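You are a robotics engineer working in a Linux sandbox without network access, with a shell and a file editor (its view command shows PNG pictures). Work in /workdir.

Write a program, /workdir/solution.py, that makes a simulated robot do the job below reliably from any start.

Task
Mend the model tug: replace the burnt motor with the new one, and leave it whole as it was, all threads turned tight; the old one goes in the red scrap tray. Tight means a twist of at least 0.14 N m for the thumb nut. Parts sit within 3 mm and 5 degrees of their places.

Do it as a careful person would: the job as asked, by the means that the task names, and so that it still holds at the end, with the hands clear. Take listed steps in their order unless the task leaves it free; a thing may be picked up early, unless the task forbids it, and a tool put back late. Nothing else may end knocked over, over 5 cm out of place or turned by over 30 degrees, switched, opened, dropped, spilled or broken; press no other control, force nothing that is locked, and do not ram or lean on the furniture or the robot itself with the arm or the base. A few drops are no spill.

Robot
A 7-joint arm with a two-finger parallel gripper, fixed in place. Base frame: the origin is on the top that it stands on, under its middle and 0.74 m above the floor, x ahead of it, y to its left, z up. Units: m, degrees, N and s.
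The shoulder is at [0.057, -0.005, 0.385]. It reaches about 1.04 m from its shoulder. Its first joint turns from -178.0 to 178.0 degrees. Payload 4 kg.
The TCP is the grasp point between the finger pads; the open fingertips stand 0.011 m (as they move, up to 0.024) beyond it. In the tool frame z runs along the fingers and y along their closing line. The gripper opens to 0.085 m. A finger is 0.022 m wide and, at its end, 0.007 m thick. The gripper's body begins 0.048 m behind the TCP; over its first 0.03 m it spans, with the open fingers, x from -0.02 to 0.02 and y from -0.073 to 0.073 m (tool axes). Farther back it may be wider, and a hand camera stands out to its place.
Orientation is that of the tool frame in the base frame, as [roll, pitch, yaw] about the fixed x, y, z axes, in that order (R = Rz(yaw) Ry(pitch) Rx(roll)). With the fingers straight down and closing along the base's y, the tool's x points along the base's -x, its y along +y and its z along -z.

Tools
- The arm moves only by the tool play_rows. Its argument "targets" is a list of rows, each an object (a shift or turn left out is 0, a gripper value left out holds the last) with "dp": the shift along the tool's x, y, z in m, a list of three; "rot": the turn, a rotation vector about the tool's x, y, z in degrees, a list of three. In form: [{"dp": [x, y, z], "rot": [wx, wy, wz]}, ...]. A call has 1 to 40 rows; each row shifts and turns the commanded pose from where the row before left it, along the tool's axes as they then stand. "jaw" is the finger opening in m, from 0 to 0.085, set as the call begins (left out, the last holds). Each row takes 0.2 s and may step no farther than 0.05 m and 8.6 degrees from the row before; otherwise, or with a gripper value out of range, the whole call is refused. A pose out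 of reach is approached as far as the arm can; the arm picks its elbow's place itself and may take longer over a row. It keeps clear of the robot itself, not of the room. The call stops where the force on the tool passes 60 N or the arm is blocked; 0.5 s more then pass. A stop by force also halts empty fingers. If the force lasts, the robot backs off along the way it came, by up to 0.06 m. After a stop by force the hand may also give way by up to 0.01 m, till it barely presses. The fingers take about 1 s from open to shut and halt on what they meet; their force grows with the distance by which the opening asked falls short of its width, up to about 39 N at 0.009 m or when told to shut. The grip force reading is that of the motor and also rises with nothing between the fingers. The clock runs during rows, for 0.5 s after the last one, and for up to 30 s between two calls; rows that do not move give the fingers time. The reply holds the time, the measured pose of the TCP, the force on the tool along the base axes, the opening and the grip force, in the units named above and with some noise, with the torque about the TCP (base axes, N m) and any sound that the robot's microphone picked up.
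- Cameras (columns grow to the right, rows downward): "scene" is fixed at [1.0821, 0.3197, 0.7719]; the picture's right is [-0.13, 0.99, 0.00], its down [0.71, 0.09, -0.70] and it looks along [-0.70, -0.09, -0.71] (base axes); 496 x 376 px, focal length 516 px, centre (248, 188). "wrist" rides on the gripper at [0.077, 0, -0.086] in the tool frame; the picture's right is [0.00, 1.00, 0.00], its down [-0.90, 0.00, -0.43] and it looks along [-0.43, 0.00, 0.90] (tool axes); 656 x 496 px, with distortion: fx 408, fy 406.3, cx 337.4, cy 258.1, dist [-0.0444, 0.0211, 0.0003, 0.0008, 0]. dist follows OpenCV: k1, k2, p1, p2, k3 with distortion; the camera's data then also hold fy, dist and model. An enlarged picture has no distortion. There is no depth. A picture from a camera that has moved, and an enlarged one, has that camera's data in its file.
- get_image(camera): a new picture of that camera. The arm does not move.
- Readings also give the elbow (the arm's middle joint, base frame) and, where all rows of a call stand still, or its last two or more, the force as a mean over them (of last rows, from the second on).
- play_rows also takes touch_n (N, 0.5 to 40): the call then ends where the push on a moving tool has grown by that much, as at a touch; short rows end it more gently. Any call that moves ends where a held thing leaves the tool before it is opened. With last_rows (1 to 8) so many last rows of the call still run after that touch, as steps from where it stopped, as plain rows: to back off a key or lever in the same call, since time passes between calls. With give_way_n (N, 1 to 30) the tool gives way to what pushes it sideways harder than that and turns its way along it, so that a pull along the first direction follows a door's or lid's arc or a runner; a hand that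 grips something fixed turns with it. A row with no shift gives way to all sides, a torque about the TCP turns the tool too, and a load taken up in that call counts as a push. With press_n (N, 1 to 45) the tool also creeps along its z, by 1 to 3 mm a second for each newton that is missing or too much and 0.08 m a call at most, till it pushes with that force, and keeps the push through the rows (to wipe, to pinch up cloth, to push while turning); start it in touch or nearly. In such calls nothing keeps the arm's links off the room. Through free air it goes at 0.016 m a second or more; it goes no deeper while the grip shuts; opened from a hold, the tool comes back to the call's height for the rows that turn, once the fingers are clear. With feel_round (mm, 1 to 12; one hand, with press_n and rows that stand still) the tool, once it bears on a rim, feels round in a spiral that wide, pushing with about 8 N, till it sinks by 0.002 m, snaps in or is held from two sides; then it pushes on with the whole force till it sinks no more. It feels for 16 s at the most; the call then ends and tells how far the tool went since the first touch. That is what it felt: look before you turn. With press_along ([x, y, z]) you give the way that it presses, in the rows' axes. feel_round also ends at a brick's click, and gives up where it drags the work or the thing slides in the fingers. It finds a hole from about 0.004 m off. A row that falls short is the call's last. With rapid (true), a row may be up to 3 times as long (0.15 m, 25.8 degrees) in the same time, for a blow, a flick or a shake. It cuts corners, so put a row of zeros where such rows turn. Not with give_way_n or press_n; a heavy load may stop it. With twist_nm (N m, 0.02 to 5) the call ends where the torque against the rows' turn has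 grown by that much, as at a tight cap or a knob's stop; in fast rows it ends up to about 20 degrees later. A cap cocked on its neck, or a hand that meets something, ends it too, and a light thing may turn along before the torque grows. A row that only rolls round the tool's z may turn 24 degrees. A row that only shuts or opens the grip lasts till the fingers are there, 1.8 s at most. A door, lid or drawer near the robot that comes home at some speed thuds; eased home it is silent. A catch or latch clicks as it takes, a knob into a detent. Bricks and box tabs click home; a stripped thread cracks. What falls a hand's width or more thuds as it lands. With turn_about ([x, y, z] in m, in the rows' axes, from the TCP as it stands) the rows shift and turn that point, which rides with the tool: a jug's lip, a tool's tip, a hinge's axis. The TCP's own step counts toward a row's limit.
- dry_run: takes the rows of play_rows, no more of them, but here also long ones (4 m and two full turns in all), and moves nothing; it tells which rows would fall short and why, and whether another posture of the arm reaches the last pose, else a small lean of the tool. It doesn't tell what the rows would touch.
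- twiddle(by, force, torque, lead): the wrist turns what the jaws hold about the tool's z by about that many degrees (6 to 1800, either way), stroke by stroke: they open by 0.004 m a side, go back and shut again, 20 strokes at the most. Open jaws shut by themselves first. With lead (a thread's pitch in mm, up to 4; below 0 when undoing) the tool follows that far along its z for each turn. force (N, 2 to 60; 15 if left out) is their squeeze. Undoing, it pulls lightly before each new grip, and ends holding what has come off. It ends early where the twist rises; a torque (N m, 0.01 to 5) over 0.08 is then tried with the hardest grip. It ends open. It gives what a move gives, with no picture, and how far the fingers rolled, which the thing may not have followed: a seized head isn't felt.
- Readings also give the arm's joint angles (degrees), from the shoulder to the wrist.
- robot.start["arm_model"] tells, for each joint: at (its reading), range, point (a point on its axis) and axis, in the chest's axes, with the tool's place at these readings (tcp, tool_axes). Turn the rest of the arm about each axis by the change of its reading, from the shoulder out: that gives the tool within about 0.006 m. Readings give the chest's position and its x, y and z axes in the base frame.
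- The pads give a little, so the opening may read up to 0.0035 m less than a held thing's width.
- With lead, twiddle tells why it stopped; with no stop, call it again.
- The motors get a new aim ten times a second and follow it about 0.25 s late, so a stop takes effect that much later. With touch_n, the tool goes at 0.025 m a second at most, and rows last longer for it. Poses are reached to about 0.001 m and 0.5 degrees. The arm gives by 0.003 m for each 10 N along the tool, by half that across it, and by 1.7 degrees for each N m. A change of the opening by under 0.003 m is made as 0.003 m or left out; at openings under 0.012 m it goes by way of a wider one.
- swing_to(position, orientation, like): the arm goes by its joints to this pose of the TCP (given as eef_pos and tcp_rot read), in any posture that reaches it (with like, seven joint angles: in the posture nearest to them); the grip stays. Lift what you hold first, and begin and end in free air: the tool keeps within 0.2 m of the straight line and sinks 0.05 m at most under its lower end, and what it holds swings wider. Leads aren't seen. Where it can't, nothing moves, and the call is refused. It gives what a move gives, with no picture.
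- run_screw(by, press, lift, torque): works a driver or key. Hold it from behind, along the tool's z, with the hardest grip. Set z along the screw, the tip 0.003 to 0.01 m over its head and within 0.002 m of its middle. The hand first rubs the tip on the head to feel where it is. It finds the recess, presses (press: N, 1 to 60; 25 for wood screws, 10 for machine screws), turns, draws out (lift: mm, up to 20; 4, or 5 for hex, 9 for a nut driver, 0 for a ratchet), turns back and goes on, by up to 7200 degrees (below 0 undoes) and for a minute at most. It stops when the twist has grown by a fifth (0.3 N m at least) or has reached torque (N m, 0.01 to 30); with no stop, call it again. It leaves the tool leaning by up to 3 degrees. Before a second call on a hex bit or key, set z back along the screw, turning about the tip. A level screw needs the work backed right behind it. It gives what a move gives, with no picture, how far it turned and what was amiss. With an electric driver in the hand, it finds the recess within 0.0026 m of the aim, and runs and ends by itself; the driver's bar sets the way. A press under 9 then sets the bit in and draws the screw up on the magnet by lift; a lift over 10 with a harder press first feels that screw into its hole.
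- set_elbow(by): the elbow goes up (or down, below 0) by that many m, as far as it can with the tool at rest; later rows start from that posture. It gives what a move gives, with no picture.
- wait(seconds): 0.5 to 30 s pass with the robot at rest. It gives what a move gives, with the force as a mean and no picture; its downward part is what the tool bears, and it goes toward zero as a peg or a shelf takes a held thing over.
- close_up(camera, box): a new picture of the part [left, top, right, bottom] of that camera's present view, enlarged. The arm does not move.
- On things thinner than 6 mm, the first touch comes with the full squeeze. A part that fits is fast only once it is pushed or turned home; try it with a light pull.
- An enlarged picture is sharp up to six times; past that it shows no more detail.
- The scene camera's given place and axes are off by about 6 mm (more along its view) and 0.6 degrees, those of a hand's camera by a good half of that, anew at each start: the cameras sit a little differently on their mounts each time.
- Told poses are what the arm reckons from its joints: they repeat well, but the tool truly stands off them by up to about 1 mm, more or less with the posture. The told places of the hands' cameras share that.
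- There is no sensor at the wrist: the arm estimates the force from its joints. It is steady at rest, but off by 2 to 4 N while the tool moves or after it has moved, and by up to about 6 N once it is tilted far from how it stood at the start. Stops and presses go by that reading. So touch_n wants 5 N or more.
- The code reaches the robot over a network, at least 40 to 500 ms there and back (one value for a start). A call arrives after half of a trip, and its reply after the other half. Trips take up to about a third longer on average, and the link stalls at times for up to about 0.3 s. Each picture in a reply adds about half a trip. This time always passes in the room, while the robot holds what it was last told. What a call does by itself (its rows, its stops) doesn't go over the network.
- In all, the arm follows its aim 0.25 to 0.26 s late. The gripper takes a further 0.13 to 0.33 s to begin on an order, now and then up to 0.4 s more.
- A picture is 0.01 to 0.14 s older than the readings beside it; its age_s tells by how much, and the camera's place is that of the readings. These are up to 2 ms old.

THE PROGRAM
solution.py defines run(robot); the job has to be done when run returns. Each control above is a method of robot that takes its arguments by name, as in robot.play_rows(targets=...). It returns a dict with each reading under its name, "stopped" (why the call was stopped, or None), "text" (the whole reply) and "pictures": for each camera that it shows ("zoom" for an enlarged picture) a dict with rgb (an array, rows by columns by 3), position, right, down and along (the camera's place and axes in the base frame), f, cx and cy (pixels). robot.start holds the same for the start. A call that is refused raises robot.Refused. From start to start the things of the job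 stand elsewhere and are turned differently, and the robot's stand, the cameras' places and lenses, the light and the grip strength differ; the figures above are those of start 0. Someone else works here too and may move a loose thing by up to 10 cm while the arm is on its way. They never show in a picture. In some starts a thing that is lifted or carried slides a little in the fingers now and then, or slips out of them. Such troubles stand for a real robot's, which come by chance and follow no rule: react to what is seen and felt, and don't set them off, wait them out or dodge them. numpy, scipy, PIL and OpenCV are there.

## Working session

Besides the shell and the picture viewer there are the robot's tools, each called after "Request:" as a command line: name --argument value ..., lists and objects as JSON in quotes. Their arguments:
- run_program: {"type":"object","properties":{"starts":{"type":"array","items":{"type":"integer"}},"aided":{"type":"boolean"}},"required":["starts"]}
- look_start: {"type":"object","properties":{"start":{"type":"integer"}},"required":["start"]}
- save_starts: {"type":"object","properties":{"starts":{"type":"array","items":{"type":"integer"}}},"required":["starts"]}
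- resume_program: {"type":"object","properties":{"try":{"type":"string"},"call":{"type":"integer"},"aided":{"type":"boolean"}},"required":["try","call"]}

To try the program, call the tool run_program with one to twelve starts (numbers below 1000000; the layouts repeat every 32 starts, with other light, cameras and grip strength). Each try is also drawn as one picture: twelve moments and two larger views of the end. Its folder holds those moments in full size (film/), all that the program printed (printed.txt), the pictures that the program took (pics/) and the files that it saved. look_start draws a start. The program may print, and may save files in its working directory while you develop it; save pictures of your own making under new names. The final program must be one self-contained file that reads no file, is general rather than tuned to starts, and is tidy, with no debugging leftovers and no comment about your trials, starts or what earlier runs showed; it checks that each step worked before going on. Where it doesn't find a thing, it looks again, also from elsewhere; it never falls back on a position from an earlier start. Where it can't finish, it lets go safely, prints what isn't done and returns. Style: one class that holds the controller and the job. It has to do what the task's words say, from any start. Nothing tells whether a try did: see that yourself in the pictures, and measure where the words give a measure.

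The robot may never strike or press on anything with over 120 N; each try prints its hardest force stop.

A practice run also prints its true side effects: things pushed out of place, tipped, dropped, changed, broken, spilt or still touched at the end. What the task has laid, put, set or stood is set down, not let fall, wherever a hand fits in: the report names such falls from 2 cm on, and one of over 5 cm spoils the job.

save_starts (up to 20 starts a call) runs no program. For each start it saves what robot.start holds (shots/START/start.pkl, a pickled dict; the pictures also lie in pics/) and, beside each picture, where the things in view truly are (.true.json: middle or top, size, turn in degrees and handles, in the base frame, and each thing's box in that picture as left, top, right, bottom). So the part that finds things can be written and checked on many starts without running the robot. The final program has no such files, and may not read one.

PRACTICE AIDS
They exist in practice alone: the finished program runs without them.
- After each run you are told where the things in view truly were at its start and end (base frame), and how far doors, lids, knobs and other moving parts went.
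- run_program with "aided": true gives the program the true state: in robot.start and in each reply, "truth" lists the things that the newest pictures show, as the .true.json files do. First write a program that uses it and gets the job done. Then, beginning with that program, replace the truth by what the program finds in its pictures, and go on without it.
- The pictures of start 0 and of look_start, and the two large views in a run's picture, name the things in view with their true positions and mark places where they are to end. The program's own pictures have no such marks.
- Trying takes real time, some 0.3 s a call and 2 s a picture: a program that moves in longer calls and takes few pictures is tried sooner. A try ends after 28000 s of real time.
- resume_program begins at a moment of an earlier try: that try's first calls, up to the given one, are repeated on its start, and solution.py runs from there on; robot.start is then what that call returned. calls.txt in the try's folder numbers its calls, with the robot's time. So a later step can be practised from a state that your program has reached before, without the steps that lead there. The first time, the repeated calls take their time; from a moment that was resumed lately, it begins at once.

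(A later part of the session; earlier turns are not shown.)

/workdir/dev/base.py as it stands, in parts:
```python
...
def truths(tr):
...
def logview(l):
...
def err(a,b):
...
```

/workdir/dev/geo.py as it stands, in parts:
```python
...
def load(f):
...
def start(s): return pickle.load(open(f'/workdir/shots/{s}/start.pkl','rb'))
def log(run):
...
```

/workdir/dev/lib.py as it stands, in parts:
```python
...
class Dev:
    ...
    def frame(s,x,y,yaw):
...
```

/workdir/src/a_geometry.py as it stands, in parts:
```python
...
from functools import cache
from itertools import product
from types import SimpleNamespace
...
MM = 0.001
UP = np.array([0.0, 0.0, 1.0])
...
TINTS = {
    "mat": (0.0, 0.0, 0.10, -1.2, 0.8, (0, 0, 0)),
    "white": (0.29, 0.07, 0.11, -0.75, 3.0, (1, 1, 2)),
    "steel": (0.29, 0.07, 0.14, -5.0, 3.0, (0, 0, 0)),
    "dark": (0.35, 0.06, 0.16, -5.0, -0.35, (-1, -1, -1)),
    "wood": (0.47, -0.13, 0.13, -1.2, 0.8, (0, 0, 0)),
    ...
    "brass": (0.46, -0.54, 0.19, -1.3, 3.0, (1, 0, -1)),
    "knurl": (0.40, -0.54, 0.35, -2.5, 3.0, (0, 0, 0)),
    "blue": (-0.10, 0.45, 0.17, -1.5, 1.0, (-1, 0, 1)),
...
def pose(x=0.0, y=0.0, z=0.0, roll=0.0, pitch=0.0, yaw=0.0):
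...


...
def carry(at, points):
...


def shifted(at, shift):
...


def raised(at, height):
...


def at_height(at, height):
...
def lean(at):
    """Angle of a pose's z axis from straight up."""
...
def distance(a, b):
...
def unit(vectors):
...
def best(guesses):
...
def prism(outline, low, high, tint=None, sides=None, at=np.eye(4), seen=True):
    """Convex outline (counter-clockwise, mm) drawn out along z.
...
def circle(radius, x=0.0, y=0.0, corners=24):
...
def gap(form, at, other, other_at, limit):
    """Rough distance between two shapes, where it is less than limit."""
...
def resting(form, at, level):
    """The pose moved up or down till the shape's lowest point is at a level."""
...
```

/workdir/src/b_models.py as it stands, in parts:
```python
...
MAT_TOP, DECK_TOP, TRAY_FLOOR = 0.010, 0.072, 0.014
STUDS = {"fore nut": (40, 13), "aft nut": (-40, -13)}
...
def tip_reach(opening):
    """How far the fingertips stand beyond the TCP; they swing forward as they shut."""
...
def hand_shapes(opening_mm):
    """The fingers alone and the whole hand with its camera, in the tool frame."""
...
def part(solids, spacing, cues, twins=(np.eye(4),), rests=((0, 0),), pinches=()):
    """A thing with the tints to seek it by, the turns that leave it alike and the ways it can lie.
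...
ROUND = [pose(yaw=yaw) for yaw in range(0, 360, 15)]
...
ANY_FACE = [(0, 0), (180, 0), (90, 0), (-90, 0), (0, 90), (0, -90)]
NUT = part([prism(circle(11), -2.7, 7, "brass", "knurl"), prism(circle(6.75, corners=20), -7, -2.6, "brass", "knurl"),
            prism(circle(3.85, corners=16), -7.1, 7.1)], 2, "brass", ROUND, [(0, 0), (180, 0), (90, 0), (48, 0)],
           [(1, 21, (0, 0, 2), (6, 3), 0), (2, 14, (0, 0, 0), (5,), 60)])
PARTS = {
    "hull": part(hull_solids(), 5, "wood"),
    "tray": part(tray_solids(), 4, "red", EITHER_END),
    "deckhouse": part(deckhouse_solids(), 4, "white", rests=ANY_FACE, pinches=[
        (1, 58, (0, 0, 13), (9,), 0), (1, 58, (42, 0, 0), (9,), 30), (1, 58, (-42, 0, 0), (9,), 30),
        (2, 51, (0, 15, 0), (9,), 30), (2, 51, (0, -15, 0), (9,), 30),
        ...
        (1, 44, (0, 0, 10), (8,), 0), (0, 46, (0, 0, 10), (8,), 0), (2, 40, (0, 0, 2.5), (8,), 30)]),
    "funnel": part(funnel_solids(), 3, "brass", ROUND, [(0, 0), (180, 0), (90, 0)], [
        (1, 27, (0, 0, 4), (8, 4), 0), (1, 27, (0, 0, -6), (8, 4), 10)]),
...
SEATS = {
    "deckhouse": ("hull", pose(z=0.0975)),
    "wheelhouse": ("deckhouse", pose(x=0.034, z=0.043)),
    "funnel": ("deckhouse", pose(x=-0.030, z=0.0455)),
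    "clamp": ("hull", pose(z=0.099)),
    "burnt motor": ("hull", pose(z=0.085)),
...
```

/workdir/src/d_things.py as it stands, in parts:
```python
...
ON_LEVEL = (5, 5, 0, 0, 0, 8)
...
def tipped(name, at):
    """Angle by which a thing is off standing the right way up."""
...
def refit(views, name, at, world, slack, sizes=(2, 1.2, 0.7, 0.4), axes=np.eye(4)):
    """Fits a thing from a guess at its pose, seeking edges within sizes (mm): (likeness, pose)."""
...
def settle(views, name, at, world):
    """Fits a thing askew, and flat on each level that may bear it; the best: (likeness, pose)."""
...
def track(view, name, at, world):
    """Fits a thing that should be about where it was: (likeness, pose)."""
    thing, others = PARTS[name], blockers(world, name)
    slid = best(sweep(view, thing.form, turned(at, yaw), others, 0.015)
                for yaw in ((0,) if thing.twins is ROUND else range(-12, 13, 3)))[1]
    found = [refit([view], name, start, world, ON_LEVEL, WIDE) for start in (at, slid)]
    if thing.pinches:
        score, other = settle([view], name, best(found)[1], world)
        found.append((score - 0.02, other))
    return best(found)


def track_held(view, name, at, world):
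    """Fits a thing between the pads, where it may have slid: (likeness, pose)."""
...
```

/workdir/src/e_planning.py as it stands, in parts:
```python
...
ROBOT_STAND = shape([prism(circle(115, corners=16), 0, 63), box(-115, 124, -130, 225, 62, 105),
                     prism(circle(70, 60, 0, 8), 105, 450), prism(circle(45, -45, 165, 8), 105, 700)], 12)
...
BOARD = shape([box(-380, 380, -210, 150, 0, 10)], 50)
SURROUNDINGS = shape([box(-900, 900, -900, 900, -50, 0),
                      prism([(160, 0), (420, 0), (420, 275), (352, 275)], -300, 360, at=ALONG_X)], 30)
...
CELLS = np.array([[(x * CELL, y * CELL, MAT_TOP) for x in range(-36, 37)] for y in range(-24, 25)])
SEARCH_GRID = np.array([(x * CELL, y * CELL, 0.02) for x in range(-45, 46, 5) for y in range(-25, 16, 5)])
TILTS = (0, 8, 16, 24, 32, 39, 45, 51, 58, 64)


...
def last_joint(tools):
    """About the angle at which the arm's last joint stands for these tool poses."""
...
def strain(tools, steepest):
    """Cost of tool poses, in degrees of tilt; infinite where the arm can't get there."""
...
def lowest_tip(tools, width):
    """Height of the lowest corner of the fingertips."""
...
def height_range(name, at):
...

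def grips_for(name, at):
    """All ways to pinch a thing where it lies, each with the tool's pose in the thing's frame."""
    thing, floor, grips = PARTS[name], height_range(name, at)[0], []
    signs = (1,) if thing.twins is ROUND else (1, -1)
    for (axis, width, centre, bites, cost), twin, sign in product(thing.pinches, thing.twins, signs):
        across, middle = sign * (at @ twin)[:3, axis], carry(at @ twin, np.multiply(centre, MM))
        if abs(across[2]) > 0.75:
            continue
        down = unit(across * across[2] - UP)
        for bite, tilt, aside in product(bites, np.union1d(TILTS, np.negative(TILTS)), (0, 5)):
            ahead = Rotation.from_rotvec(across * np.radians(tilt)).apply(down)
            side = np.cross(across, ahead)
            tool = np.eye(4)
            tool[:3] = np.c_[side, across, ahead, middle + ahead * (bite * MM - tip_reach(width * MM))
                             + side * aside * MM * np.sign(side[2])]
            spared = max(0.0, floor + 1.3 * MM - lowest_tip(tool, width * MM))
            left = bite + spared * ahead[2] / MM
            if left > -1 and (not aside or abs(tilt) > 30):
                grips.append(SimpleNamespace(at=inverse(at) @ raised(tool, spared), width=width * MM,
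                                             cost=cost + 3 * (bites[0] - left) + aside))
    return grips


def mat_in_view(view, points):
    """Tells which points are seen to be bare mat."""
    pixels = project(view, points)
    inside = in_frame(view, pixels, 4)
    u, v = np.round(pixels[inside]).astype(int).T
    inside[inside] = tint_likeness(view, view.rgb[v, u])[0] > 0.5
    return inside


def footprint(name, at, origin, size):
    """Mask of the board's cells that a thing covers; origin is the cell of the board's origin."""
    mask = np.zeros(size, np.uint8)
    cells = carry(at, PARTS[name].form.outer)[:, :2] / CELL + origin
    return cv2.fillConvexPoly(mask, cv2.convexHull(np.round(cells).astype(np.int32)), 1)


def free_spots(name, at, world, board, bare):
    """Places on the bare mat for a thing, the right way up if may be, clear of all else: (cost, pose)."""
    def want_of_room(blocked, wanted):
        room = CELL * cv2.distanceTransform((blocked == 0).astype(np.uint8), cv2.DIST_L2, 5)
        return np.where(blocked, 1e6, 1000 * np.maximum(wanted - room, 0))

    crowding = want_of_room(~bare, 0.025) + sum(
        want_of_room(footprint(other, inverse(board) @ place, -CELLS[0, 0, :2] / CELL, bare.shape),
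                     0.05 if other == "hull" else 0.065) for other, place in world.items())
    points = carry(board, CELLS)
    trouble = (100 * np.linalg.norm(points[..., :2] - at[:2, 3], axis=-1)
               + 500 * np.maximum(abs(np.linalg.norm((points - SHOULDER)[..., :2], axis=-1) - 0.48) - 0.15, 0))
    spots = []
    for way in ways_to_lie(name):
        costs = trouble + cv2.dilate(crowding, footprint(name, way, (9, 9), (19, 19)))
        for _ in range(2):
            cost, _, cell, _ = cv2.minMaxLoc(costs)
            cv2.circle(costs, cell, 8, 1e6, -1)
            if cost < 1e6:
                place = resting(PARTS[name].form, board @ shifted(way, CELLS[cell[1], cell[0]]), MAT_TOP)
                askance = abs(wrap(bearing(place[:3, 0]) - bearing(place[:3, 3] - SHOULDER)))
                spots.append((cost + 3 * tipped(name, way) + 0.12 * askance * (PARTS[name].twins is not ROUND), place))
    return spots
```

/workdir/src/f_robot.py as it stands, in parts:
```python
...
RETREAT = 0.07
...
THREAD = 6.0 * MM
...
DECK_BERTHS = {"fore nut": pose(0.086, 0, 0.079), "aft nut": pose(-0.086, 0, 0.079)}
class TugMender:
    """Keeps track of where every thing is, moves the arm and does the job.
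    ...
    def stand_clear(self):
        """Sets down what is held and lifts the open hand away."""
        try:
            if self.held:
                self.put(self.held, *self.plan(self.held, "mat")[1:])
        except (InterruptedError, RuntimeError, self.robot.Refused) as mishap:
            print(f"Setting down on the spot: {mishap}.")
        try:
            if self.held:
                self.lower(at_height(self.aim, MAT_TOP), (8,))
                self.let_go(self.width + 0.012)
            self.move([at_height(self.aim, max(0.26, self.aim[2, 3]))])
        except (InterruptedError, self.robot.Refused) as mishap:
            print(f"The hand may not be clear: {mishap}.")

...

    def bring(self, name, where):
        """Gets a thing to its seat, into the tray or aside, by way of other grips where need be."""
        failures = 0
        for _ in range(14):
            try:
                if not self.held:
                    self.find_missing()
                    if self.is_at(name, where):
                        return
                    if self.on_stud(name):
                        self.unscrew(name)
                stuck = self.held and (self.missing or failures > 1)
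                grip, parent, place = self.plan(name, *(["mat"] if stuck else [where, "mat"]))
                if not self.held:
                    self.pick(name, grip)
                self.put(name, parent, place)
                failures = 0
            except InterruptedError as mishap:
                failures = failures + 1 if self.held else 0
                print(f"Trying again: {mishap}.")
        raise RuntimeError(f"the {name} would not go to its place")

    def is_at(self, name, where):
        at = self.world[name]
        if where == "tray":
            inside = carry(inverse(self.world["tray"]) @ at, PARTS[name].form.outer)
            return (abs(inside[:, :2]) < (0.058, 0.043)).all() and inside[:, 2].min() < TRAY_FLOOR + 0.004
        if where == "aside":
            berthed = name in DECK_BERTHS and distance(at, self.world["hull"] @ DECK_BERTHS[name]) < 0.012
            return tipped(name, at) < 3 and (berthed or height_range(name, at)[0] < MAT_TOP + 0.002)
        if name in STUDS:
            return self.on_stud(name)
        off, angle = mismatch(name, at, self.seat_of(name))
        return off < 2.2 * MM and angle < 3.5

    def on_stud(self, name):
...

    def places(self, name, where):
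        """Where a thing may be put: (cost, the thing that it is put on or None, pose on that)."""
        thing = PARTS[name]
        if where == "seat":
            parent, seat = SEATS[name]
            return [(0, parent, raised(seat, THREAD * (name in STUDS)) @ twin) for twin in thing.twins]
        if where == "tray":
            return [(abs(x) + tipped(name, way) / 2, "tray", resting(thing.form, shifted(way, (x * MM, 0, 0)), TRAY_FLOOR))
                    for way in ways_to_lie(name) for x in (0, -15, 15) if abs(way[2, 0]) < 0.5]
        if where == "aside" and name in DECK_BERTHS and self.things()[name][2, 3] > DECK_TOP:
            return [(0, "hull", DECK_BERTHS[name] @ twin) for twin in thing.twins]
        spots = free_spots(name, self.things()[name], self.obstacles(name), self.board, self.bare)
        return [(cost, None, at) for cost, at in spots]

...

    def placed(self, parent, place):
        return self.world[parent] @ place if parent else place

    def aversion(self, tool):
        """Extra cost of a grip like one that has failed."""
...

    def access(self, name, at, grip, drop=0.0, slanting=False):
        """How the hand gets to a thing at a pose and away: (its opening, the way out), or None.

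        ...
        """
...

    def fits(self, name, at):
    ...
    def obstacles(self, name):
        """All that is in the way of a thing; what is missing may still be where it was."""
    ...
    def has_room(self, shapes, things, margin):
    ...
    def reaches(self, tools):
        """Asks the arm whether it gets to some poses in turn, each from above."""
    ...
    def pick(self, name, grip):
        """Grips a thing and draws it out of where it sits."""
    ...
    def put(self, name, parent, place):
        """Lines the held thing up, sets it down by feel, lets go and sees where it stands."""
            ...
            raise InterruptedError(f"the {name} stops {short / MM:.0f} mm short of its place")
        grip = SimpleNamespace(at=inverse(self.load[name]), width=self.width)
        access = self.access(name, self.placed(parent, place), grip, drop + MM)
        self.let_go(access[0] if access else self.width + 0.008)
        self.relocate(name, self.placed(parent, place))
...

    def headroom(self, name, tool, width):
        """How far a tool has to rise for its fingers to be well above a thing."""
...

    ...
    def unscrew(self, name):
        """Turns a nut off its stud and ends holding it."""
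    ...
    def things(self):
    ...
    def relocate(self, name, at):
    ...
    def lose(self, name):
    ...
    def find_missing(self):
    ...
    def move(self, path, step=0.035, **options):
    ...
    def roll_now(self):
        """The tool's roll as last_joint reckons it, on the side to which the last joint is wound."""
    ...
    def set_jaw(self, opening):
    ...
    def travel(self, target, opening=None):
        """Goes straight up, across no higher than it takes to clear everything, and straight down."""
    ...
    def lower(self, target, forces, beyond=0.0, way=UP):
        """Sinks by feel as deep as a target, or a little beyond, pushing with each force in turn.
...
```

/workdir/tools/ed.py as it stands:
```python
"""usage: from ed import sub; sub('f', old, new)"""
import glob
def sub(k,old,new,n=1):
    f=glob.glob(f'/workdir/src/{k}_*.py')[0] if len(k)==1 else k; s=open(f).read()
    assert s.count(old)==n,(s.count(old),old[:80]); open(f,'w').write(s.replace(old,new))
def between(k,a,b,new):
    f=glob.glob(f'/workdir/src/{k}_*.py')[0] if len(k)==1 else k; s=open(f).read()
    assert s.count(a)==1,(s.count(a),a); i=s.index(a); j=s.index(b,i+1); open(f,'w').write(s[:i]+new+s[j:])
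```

```bash
cd /workdir && cat dev/t_seek.py; cat dev/t_track.py
```

```text
"""t_seek.py name part nparts count: seek on logged views; true and false scores -> /tmp/rows_*"""
exec(open('/workdir/dev/base.py').read())
import inspect
src=open('src/c_vision.py').read(); i=src.index('def likeness('); j=src.index('def search_maps')
body=src[i:j].replace('def likeness','def parts').replace('return 0.0, 0.0','return 0,0,0'); body=body[:body.rindex('    return ')]+'    return outline,colour,share\n'; exec(body)
name,k,n=sys.argv[1],int(sys.argv[2]),int(sys.argv[3]); N=int(sys.argv[4])
V=pickle.load(open('dev/views500.pkl','rb')); T=[];F=[]; pos=neg=0; t0=time.time(); cnt=0; rows=[]
for e in V[k::n]:
    W=dict(e['W']); 
    if name not in W: continue
    tr=W[name]; v=None; seen=name in e['seen'] or 'nut' in name and 'nut' in e['seen']
    vis=seen and height_range(name,tr)[0]<0.074 and tipped(name,tr)<4
    if e['l']['o']<0.06 and e['l']['p'][2]<0.16: continue
    if seen and not vis: continue
    if (pos if vis else neg)>=N: continue
    v=setview(e)
    if vis and likeness(v,PARTS[name].form,tr,blockers(W,name))[1]<0.5: continue
    pos+=vis; neg+=not vis
    for o in [name]+(['wheelhouse','funnel'] if name=='deckhouse' else []): W.pop(o)
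    f=[g for g in seek([v],name,W,(BOARD,e['H'])) if not buried(name,g[1],[(SURROUNDINGS,e['H'])])]; cnt+=1
    good=[g for g in f if mismatch(name,g[1],tr)[0]<0.005 and mismatch(name,g[1],tr)[1]<10]
    bad=[g for g in f if distance(g[1],tr)>0.035]
    P=lambda g:np.array(parts(v,PARTS[name].form,g[1],blockers(W,name)))
    if vis:
        T.append(best(good)[0])
        if good: rows.append((1,*P(best(good))))
        if T[-1]<0.5 or best(f)[0]>T[-1]: print('weak',e['run'],e['i'],'%.2f'%T[-1],'best %.2f'%best(f)[0],None if not f else err(best(f)[1],tr).round())
    F.append(best(bad)[0]); rows+=[(0,*P(g)) for g in bad]
    if F[-1]>0.45: print('false',e['run'],e['i'],'%.2f'%F[-1],err(best(bad)[1],e['H'])[:3].round(),P(best(bad)))
print(name,'true',len(T),np.percentile(T,[0,10,50]),'false',len(F),np.percentile(F,[50,90,100]),'%.1fs'%((time.time()-t0)/cnt))
rows=np.array(rows); np.save(f'/tmp/rows_{name}_{k}.npy',rows); print('true parts',np.percentile(rows[rows[:,0]==1,1:],[0,10,50],axis=0).T.tolist().__repr__() if 0 else np.percentile(rows[rows[:,0]==1,1:],[0,10,50],axis=0).T.ravel())
exec(open('/workdir/dev/base.py').read())
MO=pickle.load(open('/workdir/dev/mounts.pkl','rb'))
TAG={'tug deckhouse':'deckhouse','thumb nut':'fore nut','blue motor clamp':'clamp','new motor':'new motor','burnt motor':'burnt motor'}
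out={}
for run in sys.argv[1:]:
    L=geo.log(run); W={}; H=at_height(truths(L[0]['truth'])['deckhouse'],0); G=None
    for i,l in enumerate(L):
        W.update(truths(l['truth'])); W.setdefault('hull',H)
        if 'dist' not in l['pic']: continue
        v=mkview(l); v.at=v.told@MO[run]
        k,_,n=l['tag'].partition(' '); n=TAG.get(n)
        w=dict(W)
        if n=='fore nut' and 'aft nut' in v.truth and distance(w['aft nut'],v.tool)<distance(w['fore nut'],v.tool): n='aft nut'
        if 'nut' in str(n) and 'aft nut' not in v.truth: w.pop('aft nut',None)
        if distance(at_height(v.tool,0),H)<0.06 and i>4:
            t=time.time(); sc,at=track(v,'hull',w['hull'],w); out.setdefault('hull '+k+' '+str(n)[-5:],[]).append(np.r_[sc,err(at,w['hull']),time.time()-t])
        if n and n in v.truth:
            if k in('pre','look','grip'):
                t=time.time(); sc,at=track(v,n,w[n],w); out.setdefault(k+' '+n[-5:],[]).append(np.r_[sc,err(at,w[n]),time.time()-t])
                if k=='grip': G=inverse(v.tool)@at
            if k in('grip','over','low','set') and G is not None:
                t=time.time(); sc,at=track_held(v,n,v.tool@G,w); s2,a2=refit([v],n,v.tool@G,w,BETWEEN_PADS,WIDE,v.tool)
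                d=inverse(v.tool)@at; d2=inverse(v.tool)@a2
                f=lambda d:np.r_[(d[:3,3]-G[:3,3])*1000,Rotation.from_matrix(d[:3,:3]@G[:3,:3].T).as_rotvec(degrees=True)]
                if i>24 or 'nut' not in n:
                    out.setdefault('held '+n[-5:],[]).append(np.r_[sc,f(d),time.time()-t]); out.setdefault('loose '+n[-5:],[]).append(np.r_[s2,f(d2),0])
for k in sorted(out):
    a=np.array(out[k]); print('%-18s n%3d'%(k,len(a)),'score min %.2f med %.2f'%(a[:,0].min(),np.median(a[:,0])),'mean',a[:,1:7].mean(0).round(1),'max',abs(a[:,1:7]).max(0).round(1),'%.2fs'%a[:,7].mean())
```

```bash
cd /workdir && export OMP_NUM_THREADS=1 OPENBLAS_NUM_THREADS=1; (python dev/t_seek.py "fore nut" 0 2 40 > /tmp/a.txt 2>&1 &) ; sleep 8; PYTHONPATH=tools python - <<'E'
from ed import *
sub('b','NUT = part([prism(circle(11), -2.7, 7, "brass", "knurl"), prism(circle(6.75, corners=20), -7, -2.6, "brass", "knurl"),','NUT = part([prism(circle(11), -2.7, 7, "knurl"), prism(circle(6.75, corners=20), -7, -2.6, "knurl"),')
E
python dev/t_seek.py "fore nut" 0 2 40 > /tmp/b.txt 2>&1; sleep 5; cat /tmp/a.txt; echo; cat /tmp/b.txt
```

```text
false 023_start102 7 0.55 [132.   2.  83.] [0.61 0.54 0.58]
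false 023_start117 8 0.53 [-131.    5.   82.] [0.72 0.52 0.58]
weak 023_start99 55 0.00 best 0.00 None
fore nut true 3 [0.   0.14 0.71] false 43 [0.   0.31 0.55] 0.7s
true parts [0.87 0.87 0.88 0.48 0.48 0.48 0.51 0.51 0.51]

false 023_start117 10 0.47 [-132.   -0.   83.] [0.53 0.59 0.46]
false 023_start102 7 0.46 [140.  -2.  82.] [0.5  0.51 0.51]
false 023_start117 8 0.59 [-131.   12.   83.] [0.68 0.54 0.57]
weak 023_start99 55 0.00 best 0.52 [-176.   39.   30.  -12.    2. -151.]
false 023_start99 55 0.52 [ -33. -136.  109.] [0.61 0.56 0.51]
fore nut true 3 [0.   0.16 0.78] false 43 [0.   0.33 0.59] 0.7s
true parts [0.87 0.87 0.88 0.64 0.64 0.64 0.51 0.51 0.51]
```

```bash
cd /workdir && cat > /tmp/t3.py <<'E'
exec(open('/workdir/dev/base.py').read())
import re
def nut(ends):
    return part([prism(circle(11), -2.7, 7, ends, "knurl"), prism(circle(6.75, corners=20), -7, -2.6, ends, "knurl"),
            prism(circle(3.85, corners=16), -7.1, 7.1)], 2, "brass", ROUND).form
TINTS['gilt']=TINTS['knurl'][:5]+((1,0,-1),)
F={k:nut(k) for k in ('brass','knurl','gilt')}; out={}
for run in sorted(glob.glob('runs/026_start*'))[int(sys.argv[1])::2]:
    L=geo.log(run[5:]); jobs=[]
    for line in open(run+'/detail.txt'):
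        m=re.search(r'(track|track_held) #(\d+) (\w+ nut)',line)
        if m: jobs.append((m[1],int(m[2]),m[3]))
        m=re.search(r'track #(\d+) hull',line)
        if m: last=int(m[1])
        m=re.search(r'see_nut (\w+ nut)',line)
        if m and last%3==0: jobs.append(('see',last,m[1]))
    for kind,i,name in jobs:
        v=logview(L[i]); W=v.things; tr=[a for n,a in v.truth.items() if 'nut' in n and distance(a,W[name])<0.012]
        if not tr or 'hull' not in v.truth: continue
        for k,f in F.items():
            PARTS[name].form=f
            if kind=='track': s,a=track(v,name,W[name],W)
            elif kind=='track_held': s,a=track_held(v,name,W[name],W)
            else: s,a=best(refit([v], name, raised(W['hull']@SEATS[name][1], z * MM), W, (0.2, 0.2, 2, 0, 0, 0)) for z in (0, 2, 4, 6))
            out.setdefault((kind,k),[]).append(np.r_[s,(a-tr[0])[:3,3]*1000,lean(a)])
for k in sorted(out):
    a=np.array(out[k]); print(k,len(a),'score',np.percentile(a[:,0],[0,10,50]),'xy',np.percentile(np.hypot(a[:,1],a[:,2]),[50,90,100]),'z',np.percentile(a[:,3],[0,10,50,90,100]),'lean',np.percentile(a[:,4],[90,100]))
E
export OMP_NUM_THREADS=1 OPENBLAS_NUM_THREADS=1; python /tmp/t3.py 0 > /tmp/a.txt 2>&1 & python /tmp/t3.py 1; wait; cat /tmp/a.txt
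```

```text
('see', 'brass') 49 score [0.42 0.55 0.72] xy [0.73 1.2  1.49] z [-1.44 -0.75  0.01  0.55  0.95] lean [0. 0.]
('see', 'gilt') 49 score [0.45 0.6  0.74] xy [0.73 1.2  1.49] z [-1.44 -0.75  0.01  0.55  0.95] lean [0. 0.]
('see', 'knurl') 49 score [0.46 0.61 0.76] xy [0.73 1.2  1.5 ] z [-1.44 -0.78 -0.    0.48  0.95] lean [0. 0.]
('track', 'brass') 32 score [0.71 0.74 0.78] xy [0.86 1.29 1.74] z [-0. -0. -0.  0.  0.] lean [0. 0.]
('track', 'gilt') 32 score [0.71 0.74 0.78] xy [0.86 1.29 1.74] z [-0. -0. -0.  0.  0.] lean [0. 0.]
('track', 'knurl') 32 score [0.77 0.78 0.82] xy [0.86 1.29 1.74] z [-0. -0. -0.  0.  0.] lean [0. 0.]
('track_held', 'brass') 24 score [0.72 0.75 0.82] xy [0.79 1.18 1.87] z [-0.5  -0.3   0.07  0.43  1.52] lean [1.37 3.63]
('track_held', 'gilt') 24 score [0.73 0.76 0.82] xy [0.79 1.18 1.87] z [-0.5  -0.3   0.07  0.43  1.52] lean [1.37 3.63]
('track_held', 'knurl') 24 score [0.74 0.77 0.83] xy [0.83 1.18 1.86] z [-0.5  -0.3   0.1   0.42  1.56] lean [1.37 3.65]
('see', 'brass') 50 score [0.53 0.58 0.73] xy [0.73 1.12 1.38] z [-1.36 -0.72 -0.31  0.35  0.82] lean [0. 0.]
('see', 'gilt') 50 score [0.58 0.61 0.74] xy [0.73 1.12 1.38] z [-1.36 -0.72 -0.31  0.37  0.82] lean [0. 0.]
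('see', 'knurl') 50 score [0.59 0.64 0.76] xy [0.73 1.13 1.38] z [-1.36 -0.72 -0.28  0.37  0.84] lean [0. 0.]
('track', 'brass') 32 score [0.69 0.71 0.76] xy [0.69 1.28 1.4 ] z [-0. -0. -0.  0.  0.] lean [0. 0.]
('track', 'gilt') 32 score [0.69 0.72 0.76] xy [0.69 1.28 1.4 ] z [-0. -0. -0.  0.  0.] lean [0. 0.]
('track', 'knurl') 32 score [0.74 0.76 0.79] xy [0.69 1.28 1.4 ] z [-0. -0. -0.  0.  0.] lean [0. 0.]
('track_held', 'brass') 24 score [0.73 0.74 0.77] xy [0.59 0.98 1.36] z [-0.83 -0.47  0.    0.4   0.68] lean [0.82 1.49]
('track_held', 'gilt') 24 score [0.73 0.74 0.78] xy [0.59 0.98 1.36] z [-0.83 -0.47  0.    0.4   0.68] lean [0.82 1.49]
('track_held', 'knurl') 24 score [0.74 0.77 0.81] xy [0.58 0.93 1.4 ] z [-0.67 -0.4   0.04  0.44  0.68] lean [1.18 1.49]
```

```bash
cd /workdir && PYTHONPATH=tools python - <<'E'
from ed import *
sub('d','''    if thing.pinches:
        score, other = settle([view], name, best(found)[1], world)
        found.append((score - 0.02, other))
    return best(found)
''','''    at = best(found)[1]
    if thing.pinches:
        score, other = settle([view], name, at, world)
        return best(found + [(score - 0.02, other)])
    # One edge of a rail is easily taken for the other.
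    return best(found + [refit([view], name, shifted(at, (x, y, 0)), world, ON_LEVEL)
                         for x, y in circle(3 * MM, corners=6)])
''')
sub('a','"knurl": (0.40','"polished": (0.40')
sub('b','"knurl"','"polished"',2)
E
cat > /tmp/t4.py <<'E'
exec(open('/workdir/dev/base.py').read())
import re
rows=[]
for run in sorted(glob.glob('runs/02[67]_start*'))[int(sys.argv[1])::2]:
    L=geo.log(run[5:])
    for line in open(run+'/detail.txt'):
        m=re.search(r'track #(\d+) hull \(.*?\)  -> \[([\d.]+) \(([-\d.]+) ([-\d.]+) .*\|.* (.*)\)',line)
        if not m: continue
        i=int(m[1]); old=float(m[2])
        if old>0.66 and i%5: continue
        v=logview(L[i]); W=v.things
        if 'hull' not in v.truth: continue
        t=time.time(); s,a=track(v,'hull',W['hull'],W); t=time.time()-t
        o=v.board@pose(float(m[3])*MM,float(m[4])*MM,yaw=float(m[5])); e0,e1=err(o,v.truth['hull']),err(a,v.truth['hull'])
        rows.append((old,s,np.hypot(*e0[:2]),np.hypot(*e1[:2]),abs(e0[5]),abs(e1[5]),t))
        if distance(o,a)>0.0006 or rows[-1][3]>2: print(run[5:],i,'%.2f>%.2f'%(old,s),e0[[0,1,5]],e1[[0,1,5]])
print(len(rows)); print(np.percentile(rows,[0,10,50,90,100],axis=0))
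E
export OMP_NUM_THREADS=1 OPENBLAS_NUM_THREADS=1; python /tmp/t4.py 0 > /tmp/a.txt 2>&1 & python /tmp/t4.py 1; wait; cat /tmp/a.txt
```

```text
026_start43 70 0.71>0.73 [2.47 0.26 0.34] [1.36 0.21 0.33]
027_start3 15 0.55>0.70 [-0.34  1.8   0.79] [-0.34 -0.37  0.45]
92
[[0.55 0.57 0.07 0.03 0.01 0.01 0.24]
 [0.61 0.62 0.32 0.33 0.06 0.05 0.3 ]
 [0.69 0.69 0.87 0.89 0.24 0.24 0.36]
 [0.76 0.76 1.42 1.38 0.48 0.51 0.41]
 [0.79 0.79 2.49 1.81 0.79 0.64 0.43]]
027_start0 24 0.61>0.61 [-0.5   0.23 -0.33] [-0.66 -1.05  0.5 ]
027_start0 30 0.82>0.82 [-2.49 -0.12  0.07] [-2.49 -0.14  0.06]
027_start0 102 0.61>0.61 [-2.07  0.86 -0.43] [-2.11  0.82 -0.47]
027_start0 104 0.58>0.62 [-0.17  0.64 -0.13] [-1.7  -0.29 -0.05]
114
[[0.56 0.56 0.12 0.14 0.02 0.   0.24]
 [0.62 0.62 0.39 0.38 0.02 0.04 0.3 ]
 [0.7  0.7  0.79 0.82 0.22 0.21 0.35]
 [0.78 0.78 1.43 1.42 0.59 0.59 0.4 ]
 [0.83 0.83 2.49 2.5  1.17 1.14 0.45]]
```

```bash
cd /workdir && cp -r src /tmp/src_027 && PYTHONPATH=tools python - <<'E'
from ed import *
sub('a','from itertools import product','from itertools import islice, product')
sub('f','''                self.put(self.held, *self.plan(self.held, "mat")[1:])''','''                self.put(self.held, *self.plan(self.held, None)[1:])''')
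between('f','    def bring(self','    def is_at(self','''    def bring(self, name, where):
        """Gets a thing to its seat, into the tray or aside, by way of other grips where need be."""
        failures = 0
        for _ in range(14):
            try:
                if not self.held:
                    self.find_missing()
                    if self.is_at(name, where):
                        return
                    if self.on_stud(name):
                        self.unscrew(name)
                stuck = self.held and (self.missing or failures > 1)
                grip, parent, place = self.plan(name, None if stuck else where)
                if not grip:
                    self.drag(name, where)
                    continue
                if not self.held:
                    self.pick(name, grip)
                self.put(name, parent, place)
                if stuck:
                    self.lose(name)
                failures = 0
            except InterruptedError as mishap:
                failures = failures + 1 if self.held else 0
                print(f"Trying again: {mishap}.")
        raise RuntimeError(f"the {name} would not go to its place")

''')
between('f','    def places(self','    def placed(self','''    def places(self, name, at, where):
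        """Where a thing may be put from a pose: (cost, the thing that it is put on or None, pose on that)."""
        thing = PARTS[name]
        if where == "seat":
            parent, seat = SEATS[name]
            return [(0, parent, raised(seat, THREAD * (name in STUDS)) @ twin) for twin in thing.twins]
        if where == "tray":
            return [(abs(x) + tipped(name, way) / 2, "tray", resting(thing.form, shifted(way, (x * MM, 0, 0)), TRAY_FLOOR))
                    for way in ways_to_lie(name) for x in (0, -15, 15) if abs(way[2, 0]) < 0.5]
        if where == "aside" and name in DECK_BERTHS and at[2, 3] > DECK_TOP:
            return [(0, "hull", DECK_BERTHS[name] @ twin) for twin in thing.twins]
        steepest = {"aside": 1, "righted": tipped(name, at) - 40, "mat": 181}[where]
        ways = [way for way in ways_to_lie(name) if tipped(name, way) < steepest]
        return [(cost, None, spot) for cost, spot in free_spots(name, at, ways, self.obstacles(name), self.board, self.bare)]

    def plan(self, name, where):
        """The easiest move that the arm can make: (grip, the thing to put it on, pose on that), or three Nones.

        It leads to the goal or else to a spot on the mat with a way on; what is held may go to any spot.
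        """
        at = self.things()[name]
        grips = [self.grip()] if self.held else grips_for(name, at)
        stages = [(where, None), ("mat", where)] * bool(where) + [("mat", None)] * bool(self.held)
        for stage in stages:
            for grip, parent, place in islice(self.moves(name, at, grips, *stage), 15):
                end = self.placed(parent, place) @ grip.at
                if self.reaches([end] if self.held else [at @ grip.at, end]):
                    return grip, parent, place
        if self.held:
            raise RuntimeError(f"there is no room to set the {name} down")
        return None, None, None

    def moves(self, name, at, grips, where, then=None):
        """Yields the moves of a thing for which the hand has room, the easiest first; then is a later goal."""
        places = self.places(name, at, where)
        if not places:
            return
        tools, widths = np.array([grip.at for grip in grips]), np.array([grip.width for grip in grips])
        poses = np.array([self.placed(parent, place) for _, parent, place in places])
        ends = poses[:, None] @ tools
        floors = np.array([height_range(name, place)[0] for place in poses])
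        drops = np.maximum(floors[:, None] + 1.2 * MM - lowest_tip(ends, widths), 0)
        rolls = self.roll_now() if self.held else last_joint(at @ tools)
        costs = (np.array([place[0] for place in places])[:, None] + [grip.cost for grip in grips]
                 + self.aversion(at @ tools) + strain(at @ tools, 66) + strain(ends, 30 if where == "seat" else 66)
                 + 4000 * drops + 0.1 * abs(last_joint(ends) - rolls))
        costs[drops > (0.002 if where == "seat" else 0.006)] = np.inf
        can_pick = cache(lambda index: self.held and at is None or self.access(name, at, grips[index], slanting=True))
        PLACEHOLDER

''')
E
```

```text
(no output)
```

```bash
cd /workdir && PYTHONPATH=tools python - <<'E'
from ed import *
between('f','    def places(self','    def placed(self','''    def places(self, name, at, where):
        """Where a thing may be put from a pose: (cost, the thing that it is put on or None, pose on that)."""
        thing = PARTS[name]
        ways = [pose(yaw=yaw) @ rest for rest, yaw in product(thing.rests, range(0, 360, 15))]
        if where == "seat":
            parent, seat = SEATS[name]
            return [(0, parent, raised(seat, THREAD * (name in STUDS)) @ twin) for twin in thing.twins]
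        if where == "tray":
            return [(abs(x) + tipped(name, way) / 2, "tray", resting(thing.form, shifted(way, (x * MM, 0, 0)), TRAY_FLOOR))
                    for way in ways for x in (0, -15, 15) if abs(way[2, 0]) < 0.5]
        if where == "aside" and name in DECK_BERTHS and at[2, 3] > DECK_TOP:
            return [(0, "hull", DECK_BERTHS[name] @ twin) for twin in thing.twins]
        steepest = {"aside": 1, "more upright": tipped(name, at) - 40, "mat": 181}[where]
        ways = [way for way in ways if tipped(name, way) < steepest]
        spots = free_spots(name, at, ways, self.obstacles(name), self.board, self.bare)
        return [(cost, None, spot) for cost, spot in spots]

    def plan(self, name, where):
        """The easiest move that the arm can make: (grip, the thing to put it on, pose on that), or None.

        It leads to the goal, or else to a spot on the mat with a way on; what is held may go to any spot.
        """
        at = self.things()[name]
        for goals in [(where, None), ("mat", where)] * bool(where) + [("mat", None)] * bool(self.held):
            for grip, parent, place in islice(self.moves(name, at, self.held and self.grip(), *goals), 15):
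                end = self.placed(parent, place) @ grip.at
                if self.reaches([end] if self.held else [at @ grip.at, end]):
                    return grip, parent, place
        if self.held:
            raise RuntimeError(f"there is no room to set the {name} down")
        return None

    def moves(self, name, at, hold, where, then=None):
        """Yields the moves for which the hand has room, the easiest first, from a pose and any grip or a given hold.

        If a later goal is named, the thing has to get on to that from its place, or at least be set more upright.
        """
        places = self.places(name, at, where)
        grips = [hold] if hold else grips_for(name, at) if places else []
        if not (places and grips):
            return
        poses = [self.placed(parent, place) for _, parent, place in places]
        tools = np.array([at @ grip.at for grip in grips])
        efforts = np.array([grip.cost for grip in grips]) + (0 if hold else strain(tools, 66) + self.aversion(tools))
        costs, drops = placing_costs(name, poses, grips, self.roll_now() if hold else last_joint(tools), where == "seat")
        costs += efforts + np.array([cost for cost, *_ in places])[:, None]
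        can_pick = cache(lambda index: hold or self.access(name, at, grips[index], slanting=True))
        can_stay = cache(lambda goal: where == "seat" or self.fits(name, poses[goal]))
        leads_on = cache(lambda goal: not then or any(next(self.moves(name, poses[goal], None, later), None)
                                                      for later in (then, "more upright")))
        dead_ends = set()
        pairs = (divmod(flat, len(grips)) for flat in np.argsort(costs, None)[:np.isfinite(costs).sum()])
        for goal, index in islice(((goal, index) for goal, index in pairs if len(dead_ends) < 12
                                   and goal not in dead_ends and can_pick(index) and can_stay(goal)), 2000):
            grip, (_, parent, place) = grips[index], places[goal]
            if self.access(name, poses[goal] @ inverse(grip.twin), grip, drops[goal, index]):
                if leads_on(goal):
                    yield grip, parent, place @ inverse(grip.twin)
                else:
                    dead_ends.add(goal)

    def grip(self):
        return SimpleNamespace(at=inverse(self.load[self.held]), twin=np.eye(4), width=self.width, cost=0.0)

''')
between('f','    def aversion(self','    def access(self','''    def aversion(self, tools):
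        """Extra cost of grips like those that have failed."""
        return sum(15 * (abs(tools - other) < (0.3, 0.3, 0.3, 0.01)).all((1, 2)) for other in self.shunned)

''')
sub('f','''                grip, parent, place = self.plan(name, None if stuck else where)
                if not grip:
                    self.drag(name, where)
                    continue
                if not self.held:
                    self.pick(name, grip)
                self.put(name, parent, place)
                if stuck:
                    self.lose(name)
''','''                move = self.plan(name, None if stuck else where)
                if not move:
                    self.drag(name)
                    continue
                if not self.held:
                    self.pick(name, move[0])
                self.put(name, *move[1:])
                if stuck:
                    self.lose(name)
''')
sub('f','''        grip = SimpleNamespace(at=inverse(self.load[name]), width=self.width)
        access = self.access(name, self.placed(parent, place), grip, drop + MM)
''','''        access = self.access(name, self.placed(parent, place), self.grip(), drop + MM)
''')
sub('f','''    def headroom(self, name, tool, width):''','''    def drag(self, name):
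        """Draws a thing that can't be gripped into the open, under the shut fingertips."""
        tool, shift = self.plan_drag(name)
        self.set_jaw(0.0)
        self.travel(raised(tool, RETREAT))
        self.relocate(name, shifted(self.world[name], shift))
        self.lose(name)
        if self.lower(tool, (8, 8), 0.004) < 3 * MM:
            self.move([raised(self.aim, -2 * MM)])
            self.move([shifted(self.aim, shift)], 0.004)
        self.move([raised(self.aim, RETREAT)])

    def plan_drag(self, name):
        """Where to press on a thing that lies low, and the shift that gives it the most room."""
        form, at, others = PARTS[name].form, self.world[name], self.obstacles(name)
        shapes = [(PARTS[other].form, place) for other, place in others.items()] + [(ROBOT_STAND, np.eye(4))]

        def room(shift):
            inward = -abs((inverse(self.board) @ shifted(at, shift))[1, 3])
            return min(gap(form, shifted(at, shift + UP * 0.04), *placed, 0.05) for placed in shapes) + 0.2 * inward

        shifts = [shift for shift in np.c_[circle(0.035, corners=16), np.zeros(16)]
                  if at[2, 3] < DECK_TOP and all(self.fits(name, shifted(at, shift * share)) for share in (0.5, 1))]
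        for shift, tool in product(sorted(shifts, key=room)[:-4:-1], presses_for(name, at)):
            path = [shifted(tool, shift * share + UP * height) for share in (0, 0.5, 1) for height in (0, 0.03, RETREAT)]
            if self.has_room([(hand_shapes(0)[1], each) for each in path], others, 2 * MM) and self.reaches([tool]):
                return tool, shift
        raise RuntimeError(f"there is no way to move the {name}")

    def headroom(self, name, tool, width):''')

between('e','def grips_for(','def mat_in_view(','''def grips_for(name, at):
    """All ways to pinch a thing where it lies, each with the tool's pose in the thing's frame."""
    thing, floor, grips = PARTS[name], height_range(name, at)[0], []
    signs = (1,) if thing.twins is ROUND else (1, -1)
    for (axis, width, centre, bites, cost), twin, sign in product(thing.pinches, thing.twins, signs):
        across, middle = sign * (at @ twin)[:3, axis], carry(at @ twin, np.multiply(centre, MM))
        if abs(across[2]) > 0.75:
            continue
        down = unit(across * across[2] - UP)
        upright = np.eye(4)
        upright[:3] = np.c_[np.cross(across, down), across, down, middle]
        for slanted, bite, aside in product(upright @ SLANTS, bites, (0, 5, -5)):
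            tool = shifted(slanted, slanted[:3, :3] @ (aside * MM, 0, bite * MM - tip_reach(width * MM)))
            spared = max(0.0, floor + 1.3 * MM - lowest_tip(tool, width * MM))
            left, off_centre = bite + spared * tool[2, 2] / MM, abs(aside + spared * tool[2, 0] / MM)
            if left > -1 and off_centre < 10:
                grips.append(SimpleNamespace(at=inverse(at) @ raised(tool, spared), twin=twin, width=width * MM,
                                             cost=cost + 3 * (bites[0] - left) + off_centre))
    return grips


def placing_costs(name, poses, grips, rolls, seated):
    """For each pose and grip: the cost of setting a thing down so, and how far the fingers keep it off the ground."""
    holds = np.array([inverse(grip.twin) @ grip.at for grip in grips])
    widths = np.array([grip.width for grip in grips])
    costs, drops = [], []
    for at in poses:
        tools = at @ holds
        drops.append(np.maximum(height_range(name, at)[0] + 1.2 * MM - lowest_tip(tools, widths), 0))
        cost = 4000 * drops[-1] + strain(tools, 30 if seated else 66) + 0.1 * abs(last_joint(tools) - rolls)
        costs.append(np.where(drops[-1] < (0.002 if seated else 0.006), cost, np.inf))
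    return np.array(costs), np.array(drops)


def presses_for(name, at):
    """Tool poses at which the shut fingertips bear on top of a thing, the easiest first."""
    form = PARTS[name].form
    tops = carry(at, form.skin)[form.outward @ at[2, :3] > 0.7]
    tools = np.array([pose(*top, 0, tilt, yaw) @ pose(roll=180) @ pose(z=-tip_reach(0))
                      for top, tilt, yaw in product(tops[::1 + len(tops) // 25], (0, 15, 30), range(0, 360, 30))])
    tips = tools[:, :3, 3] + tip_reach(0) * tools[:, :3, 2]
    tools[:, 2, 3] += tips[:, 2] - lowest_tip(tools, 0)
    costs = strain(tools, 66) + 1000 * np.linalg.norm(tips - at[:3, 3], axis=1)
    return tools[np.argsort(costs)[:np.isfinite(costs).sum()]]


''')
sub('e','TILTS = (0, 8, 16, 24, 32, 39, 45, 51, 58, 64)\n','SLANTS = np.array([pose(pitch=tilt) for tilt in np.unique(np.outer((1, -1), (0, 8, 16, 24, 32, 39, 45, 51, 58, 64)))])\n')
sub('e','''def free_spots(name, at, world, board, bare):
    """Places on the bare mat for a thing, the right way up if may be, clear of all else: (cost, pose)."""''','''def free_spots(name, at, ways, world, board, bare):
    """Places on the bare mat for a thing to lie in some ways, clear of all else: (cost, pose)."""''')
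sub('e','for way in ways_to_lie(name):\n        costs','for way in ways:\n        costs')
sub('e','for _ in range(2):\n            cost, _, cell','for _ in range(4):\n            cost, _, cell')
sub('b','[(0, 0), (180, 0), (90, 0), (48, 0)]','[(0, 0), (0, 180), (0, 90), (0, 48)]')
sub('b','"brass", ROUND, [(0, 0), (180, 0), (90, 0)], [','"brass", ROUND, [(0, 0), (0, 180), (0, 90)], [')
E
cat > dev/mock.py <<'E'
exec(open('/workdir/dev/base.py').read())
def layout(s):
    T=json.load(open(glob.glob(f'/workdir/shots/{s}/pics/*scene.true.json')[0])); T=T if isinstance(T,list) else T.get('things',T)
    return truths({t['name']:t for t in T if 'centre' in t})
def mender(s):
    st=geo.start(s); R=SimpleNamespace(start=st,Refused=KeyError); m=TugMender(R); tr=layout(s)
    H=at_height(tr['deckhouse'],0); m.board=H; m.world={'hull':H}
    for n,(p,seat) in SEATS.items():
        if n!='new motor': m.world[n]=m.world[p]@seat
    m.world['tray']=H@pose(.235,.05); m.world['new motor']=tr.get('new motor',H@pose(-.2,-.09,.02,yaw=50))
    m.fixtures+=[(BOARD,H),(SURROUNDINGS,H)]
    m.bare=(abs(CELLS[...,0])<.37)&(CELLS[...,1]>-.205)&(CELLS[...,1]<.145)&~((abs(CELLS[...,0])<.13)&(abs(CELLS[...,1])<.06))
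    m.reaches=lambda t:True; m.aim=m.tool=H@pose(z=.2,roll=180); m.joint=last_joint(m.tool)
    return m
def rel(m,at):
    d=inverse(m.board)@at; return '(%.0f %.0f %.0f|%.0f)'%(*d[:3,3]*1000,lean(d))
def bring(m,name,where,out):
    for k in range(6):
        if m.is_at(name,where): return True
        t=time.time(); mv=m.plan(name,where)
        if not mv:
            try: tool,sh=m.plan_drag(name)
            except RuntimeError: out.append('STUCK %.0fs'%(time.time()-t)); return False
            m.relocate(name,shifted(m.world[name],sh)); out.append('drag>%s t%.0f %.0fs'%(rel(m,m.world[name]),180-lean(tool),time.time()-t)); continue
        g,parent,place=mv; a=m.world[name]@g.at; P=m.placed(parent,place); b=P@g.at
        out.append('%s>%s w%.0f c%.0f t%.0f/%.0f j%.0f/%.0f%s'%(name[:5],rel(m,P) if not parent else parent,g.width*1000,g.cost,180-lean(a),180-lean(b),last_joint(a),last_joint(b),' %.0fs'%(time.time()-t) if time.time()-t>1.5 else ''))
        m.relocate(name,P)
    out.append('LOOP'); return False
JOB=[('deckhouse','aside'),('fore nut','aside'),('aft nut','aside'),('clamp','aside'),('burnt motor','tray'),('new motor','seat'),('clamp','seat'),('fore nut','seat'),('aft nut','seat'),('deckhouse','seat')]
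if __name__=='__main__' and len(sys.argv)>1: exec(sys.argv[1])
E
export OMP_NUM_THREADS=1 OPENBLAS_NUM_THREADS=1; python dev/mock.py "
for s in (0,3,9):
    m=mender(s); out=[]; t=time.time()
    for n,w in JOB: bring(m,n,w,out)
    print(s,'%.0fs'%(time.time()-t),' | '.join(out))
"
```

```text
0 1s deckh>(0 -140 36|0) w58 c0 t0/0 j12/12 | fore >hull w21 c0 t0/0 j-5/-5 | aft n>hull w21 c0 t0/0 j-0/-0 | clamp>(-190 -100 14|0) w44 c0 t0/0 j12/6 | burnt>tray w24 c0 t0/0 j12/4 | new m>hull w24 c0 t0/0 j148/12 | clamp>hull w44 c0 t0/0 j6/12 | fore >hull w21 c0 t0/0 j-5/-5 | aft n>hull w21 c0 t0/0 j-0/-0 | deckh>hull w58 c0 t0/0 j12/12
3 3s deckh>(0 -140 36|0) w58 c0 t0/0 j4/4 | fore >hull w21 c0 t0/0 j2/3 | aft n>hull w21 c0 t0/0 j6/4 | clamp>(-180 100 14|0) w44 c0 t0/0 j4/4 | burnt>tray w24 c0 t8/8 j4/-1 | new m>(-210 -110 20|0) w51 c20 t0/0 j-55/-5 2s | new m>hull w24 c0 t0/0 j-95/4 | clamp>hull w44 c0 t0/0 j4/4 | fore >hull w21 c0 t0/0 j3/2 | aft n>hull w21 c0 t0/0 j4/6 | deckh>hull w58 c0 t0/0 j4/4
9 1s deckh>(0 -140 36|0) w58 c0 t0/0 j9/9 | fore >hull w21 c0 t0/0 j-8/-7 | aft n>hull w21 c0 t0/0 j-3/-4 | clamp>(-190 -100 14|0) w44 c0 t0/0 j9/-0 | burnt>tray w24 c0 t8/8 j10/3 | new m>hull w24 c0 t0/0 j-25/9 | clamp>hull w44 c0 t0/0 j-0/9 | fore >hull w21 c0 t0/0 j-7/-8 | aft n>hull w21 c0 t0/0 j-4/-3 | deckh>hull w58 c0 t0/0 j9/9
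```

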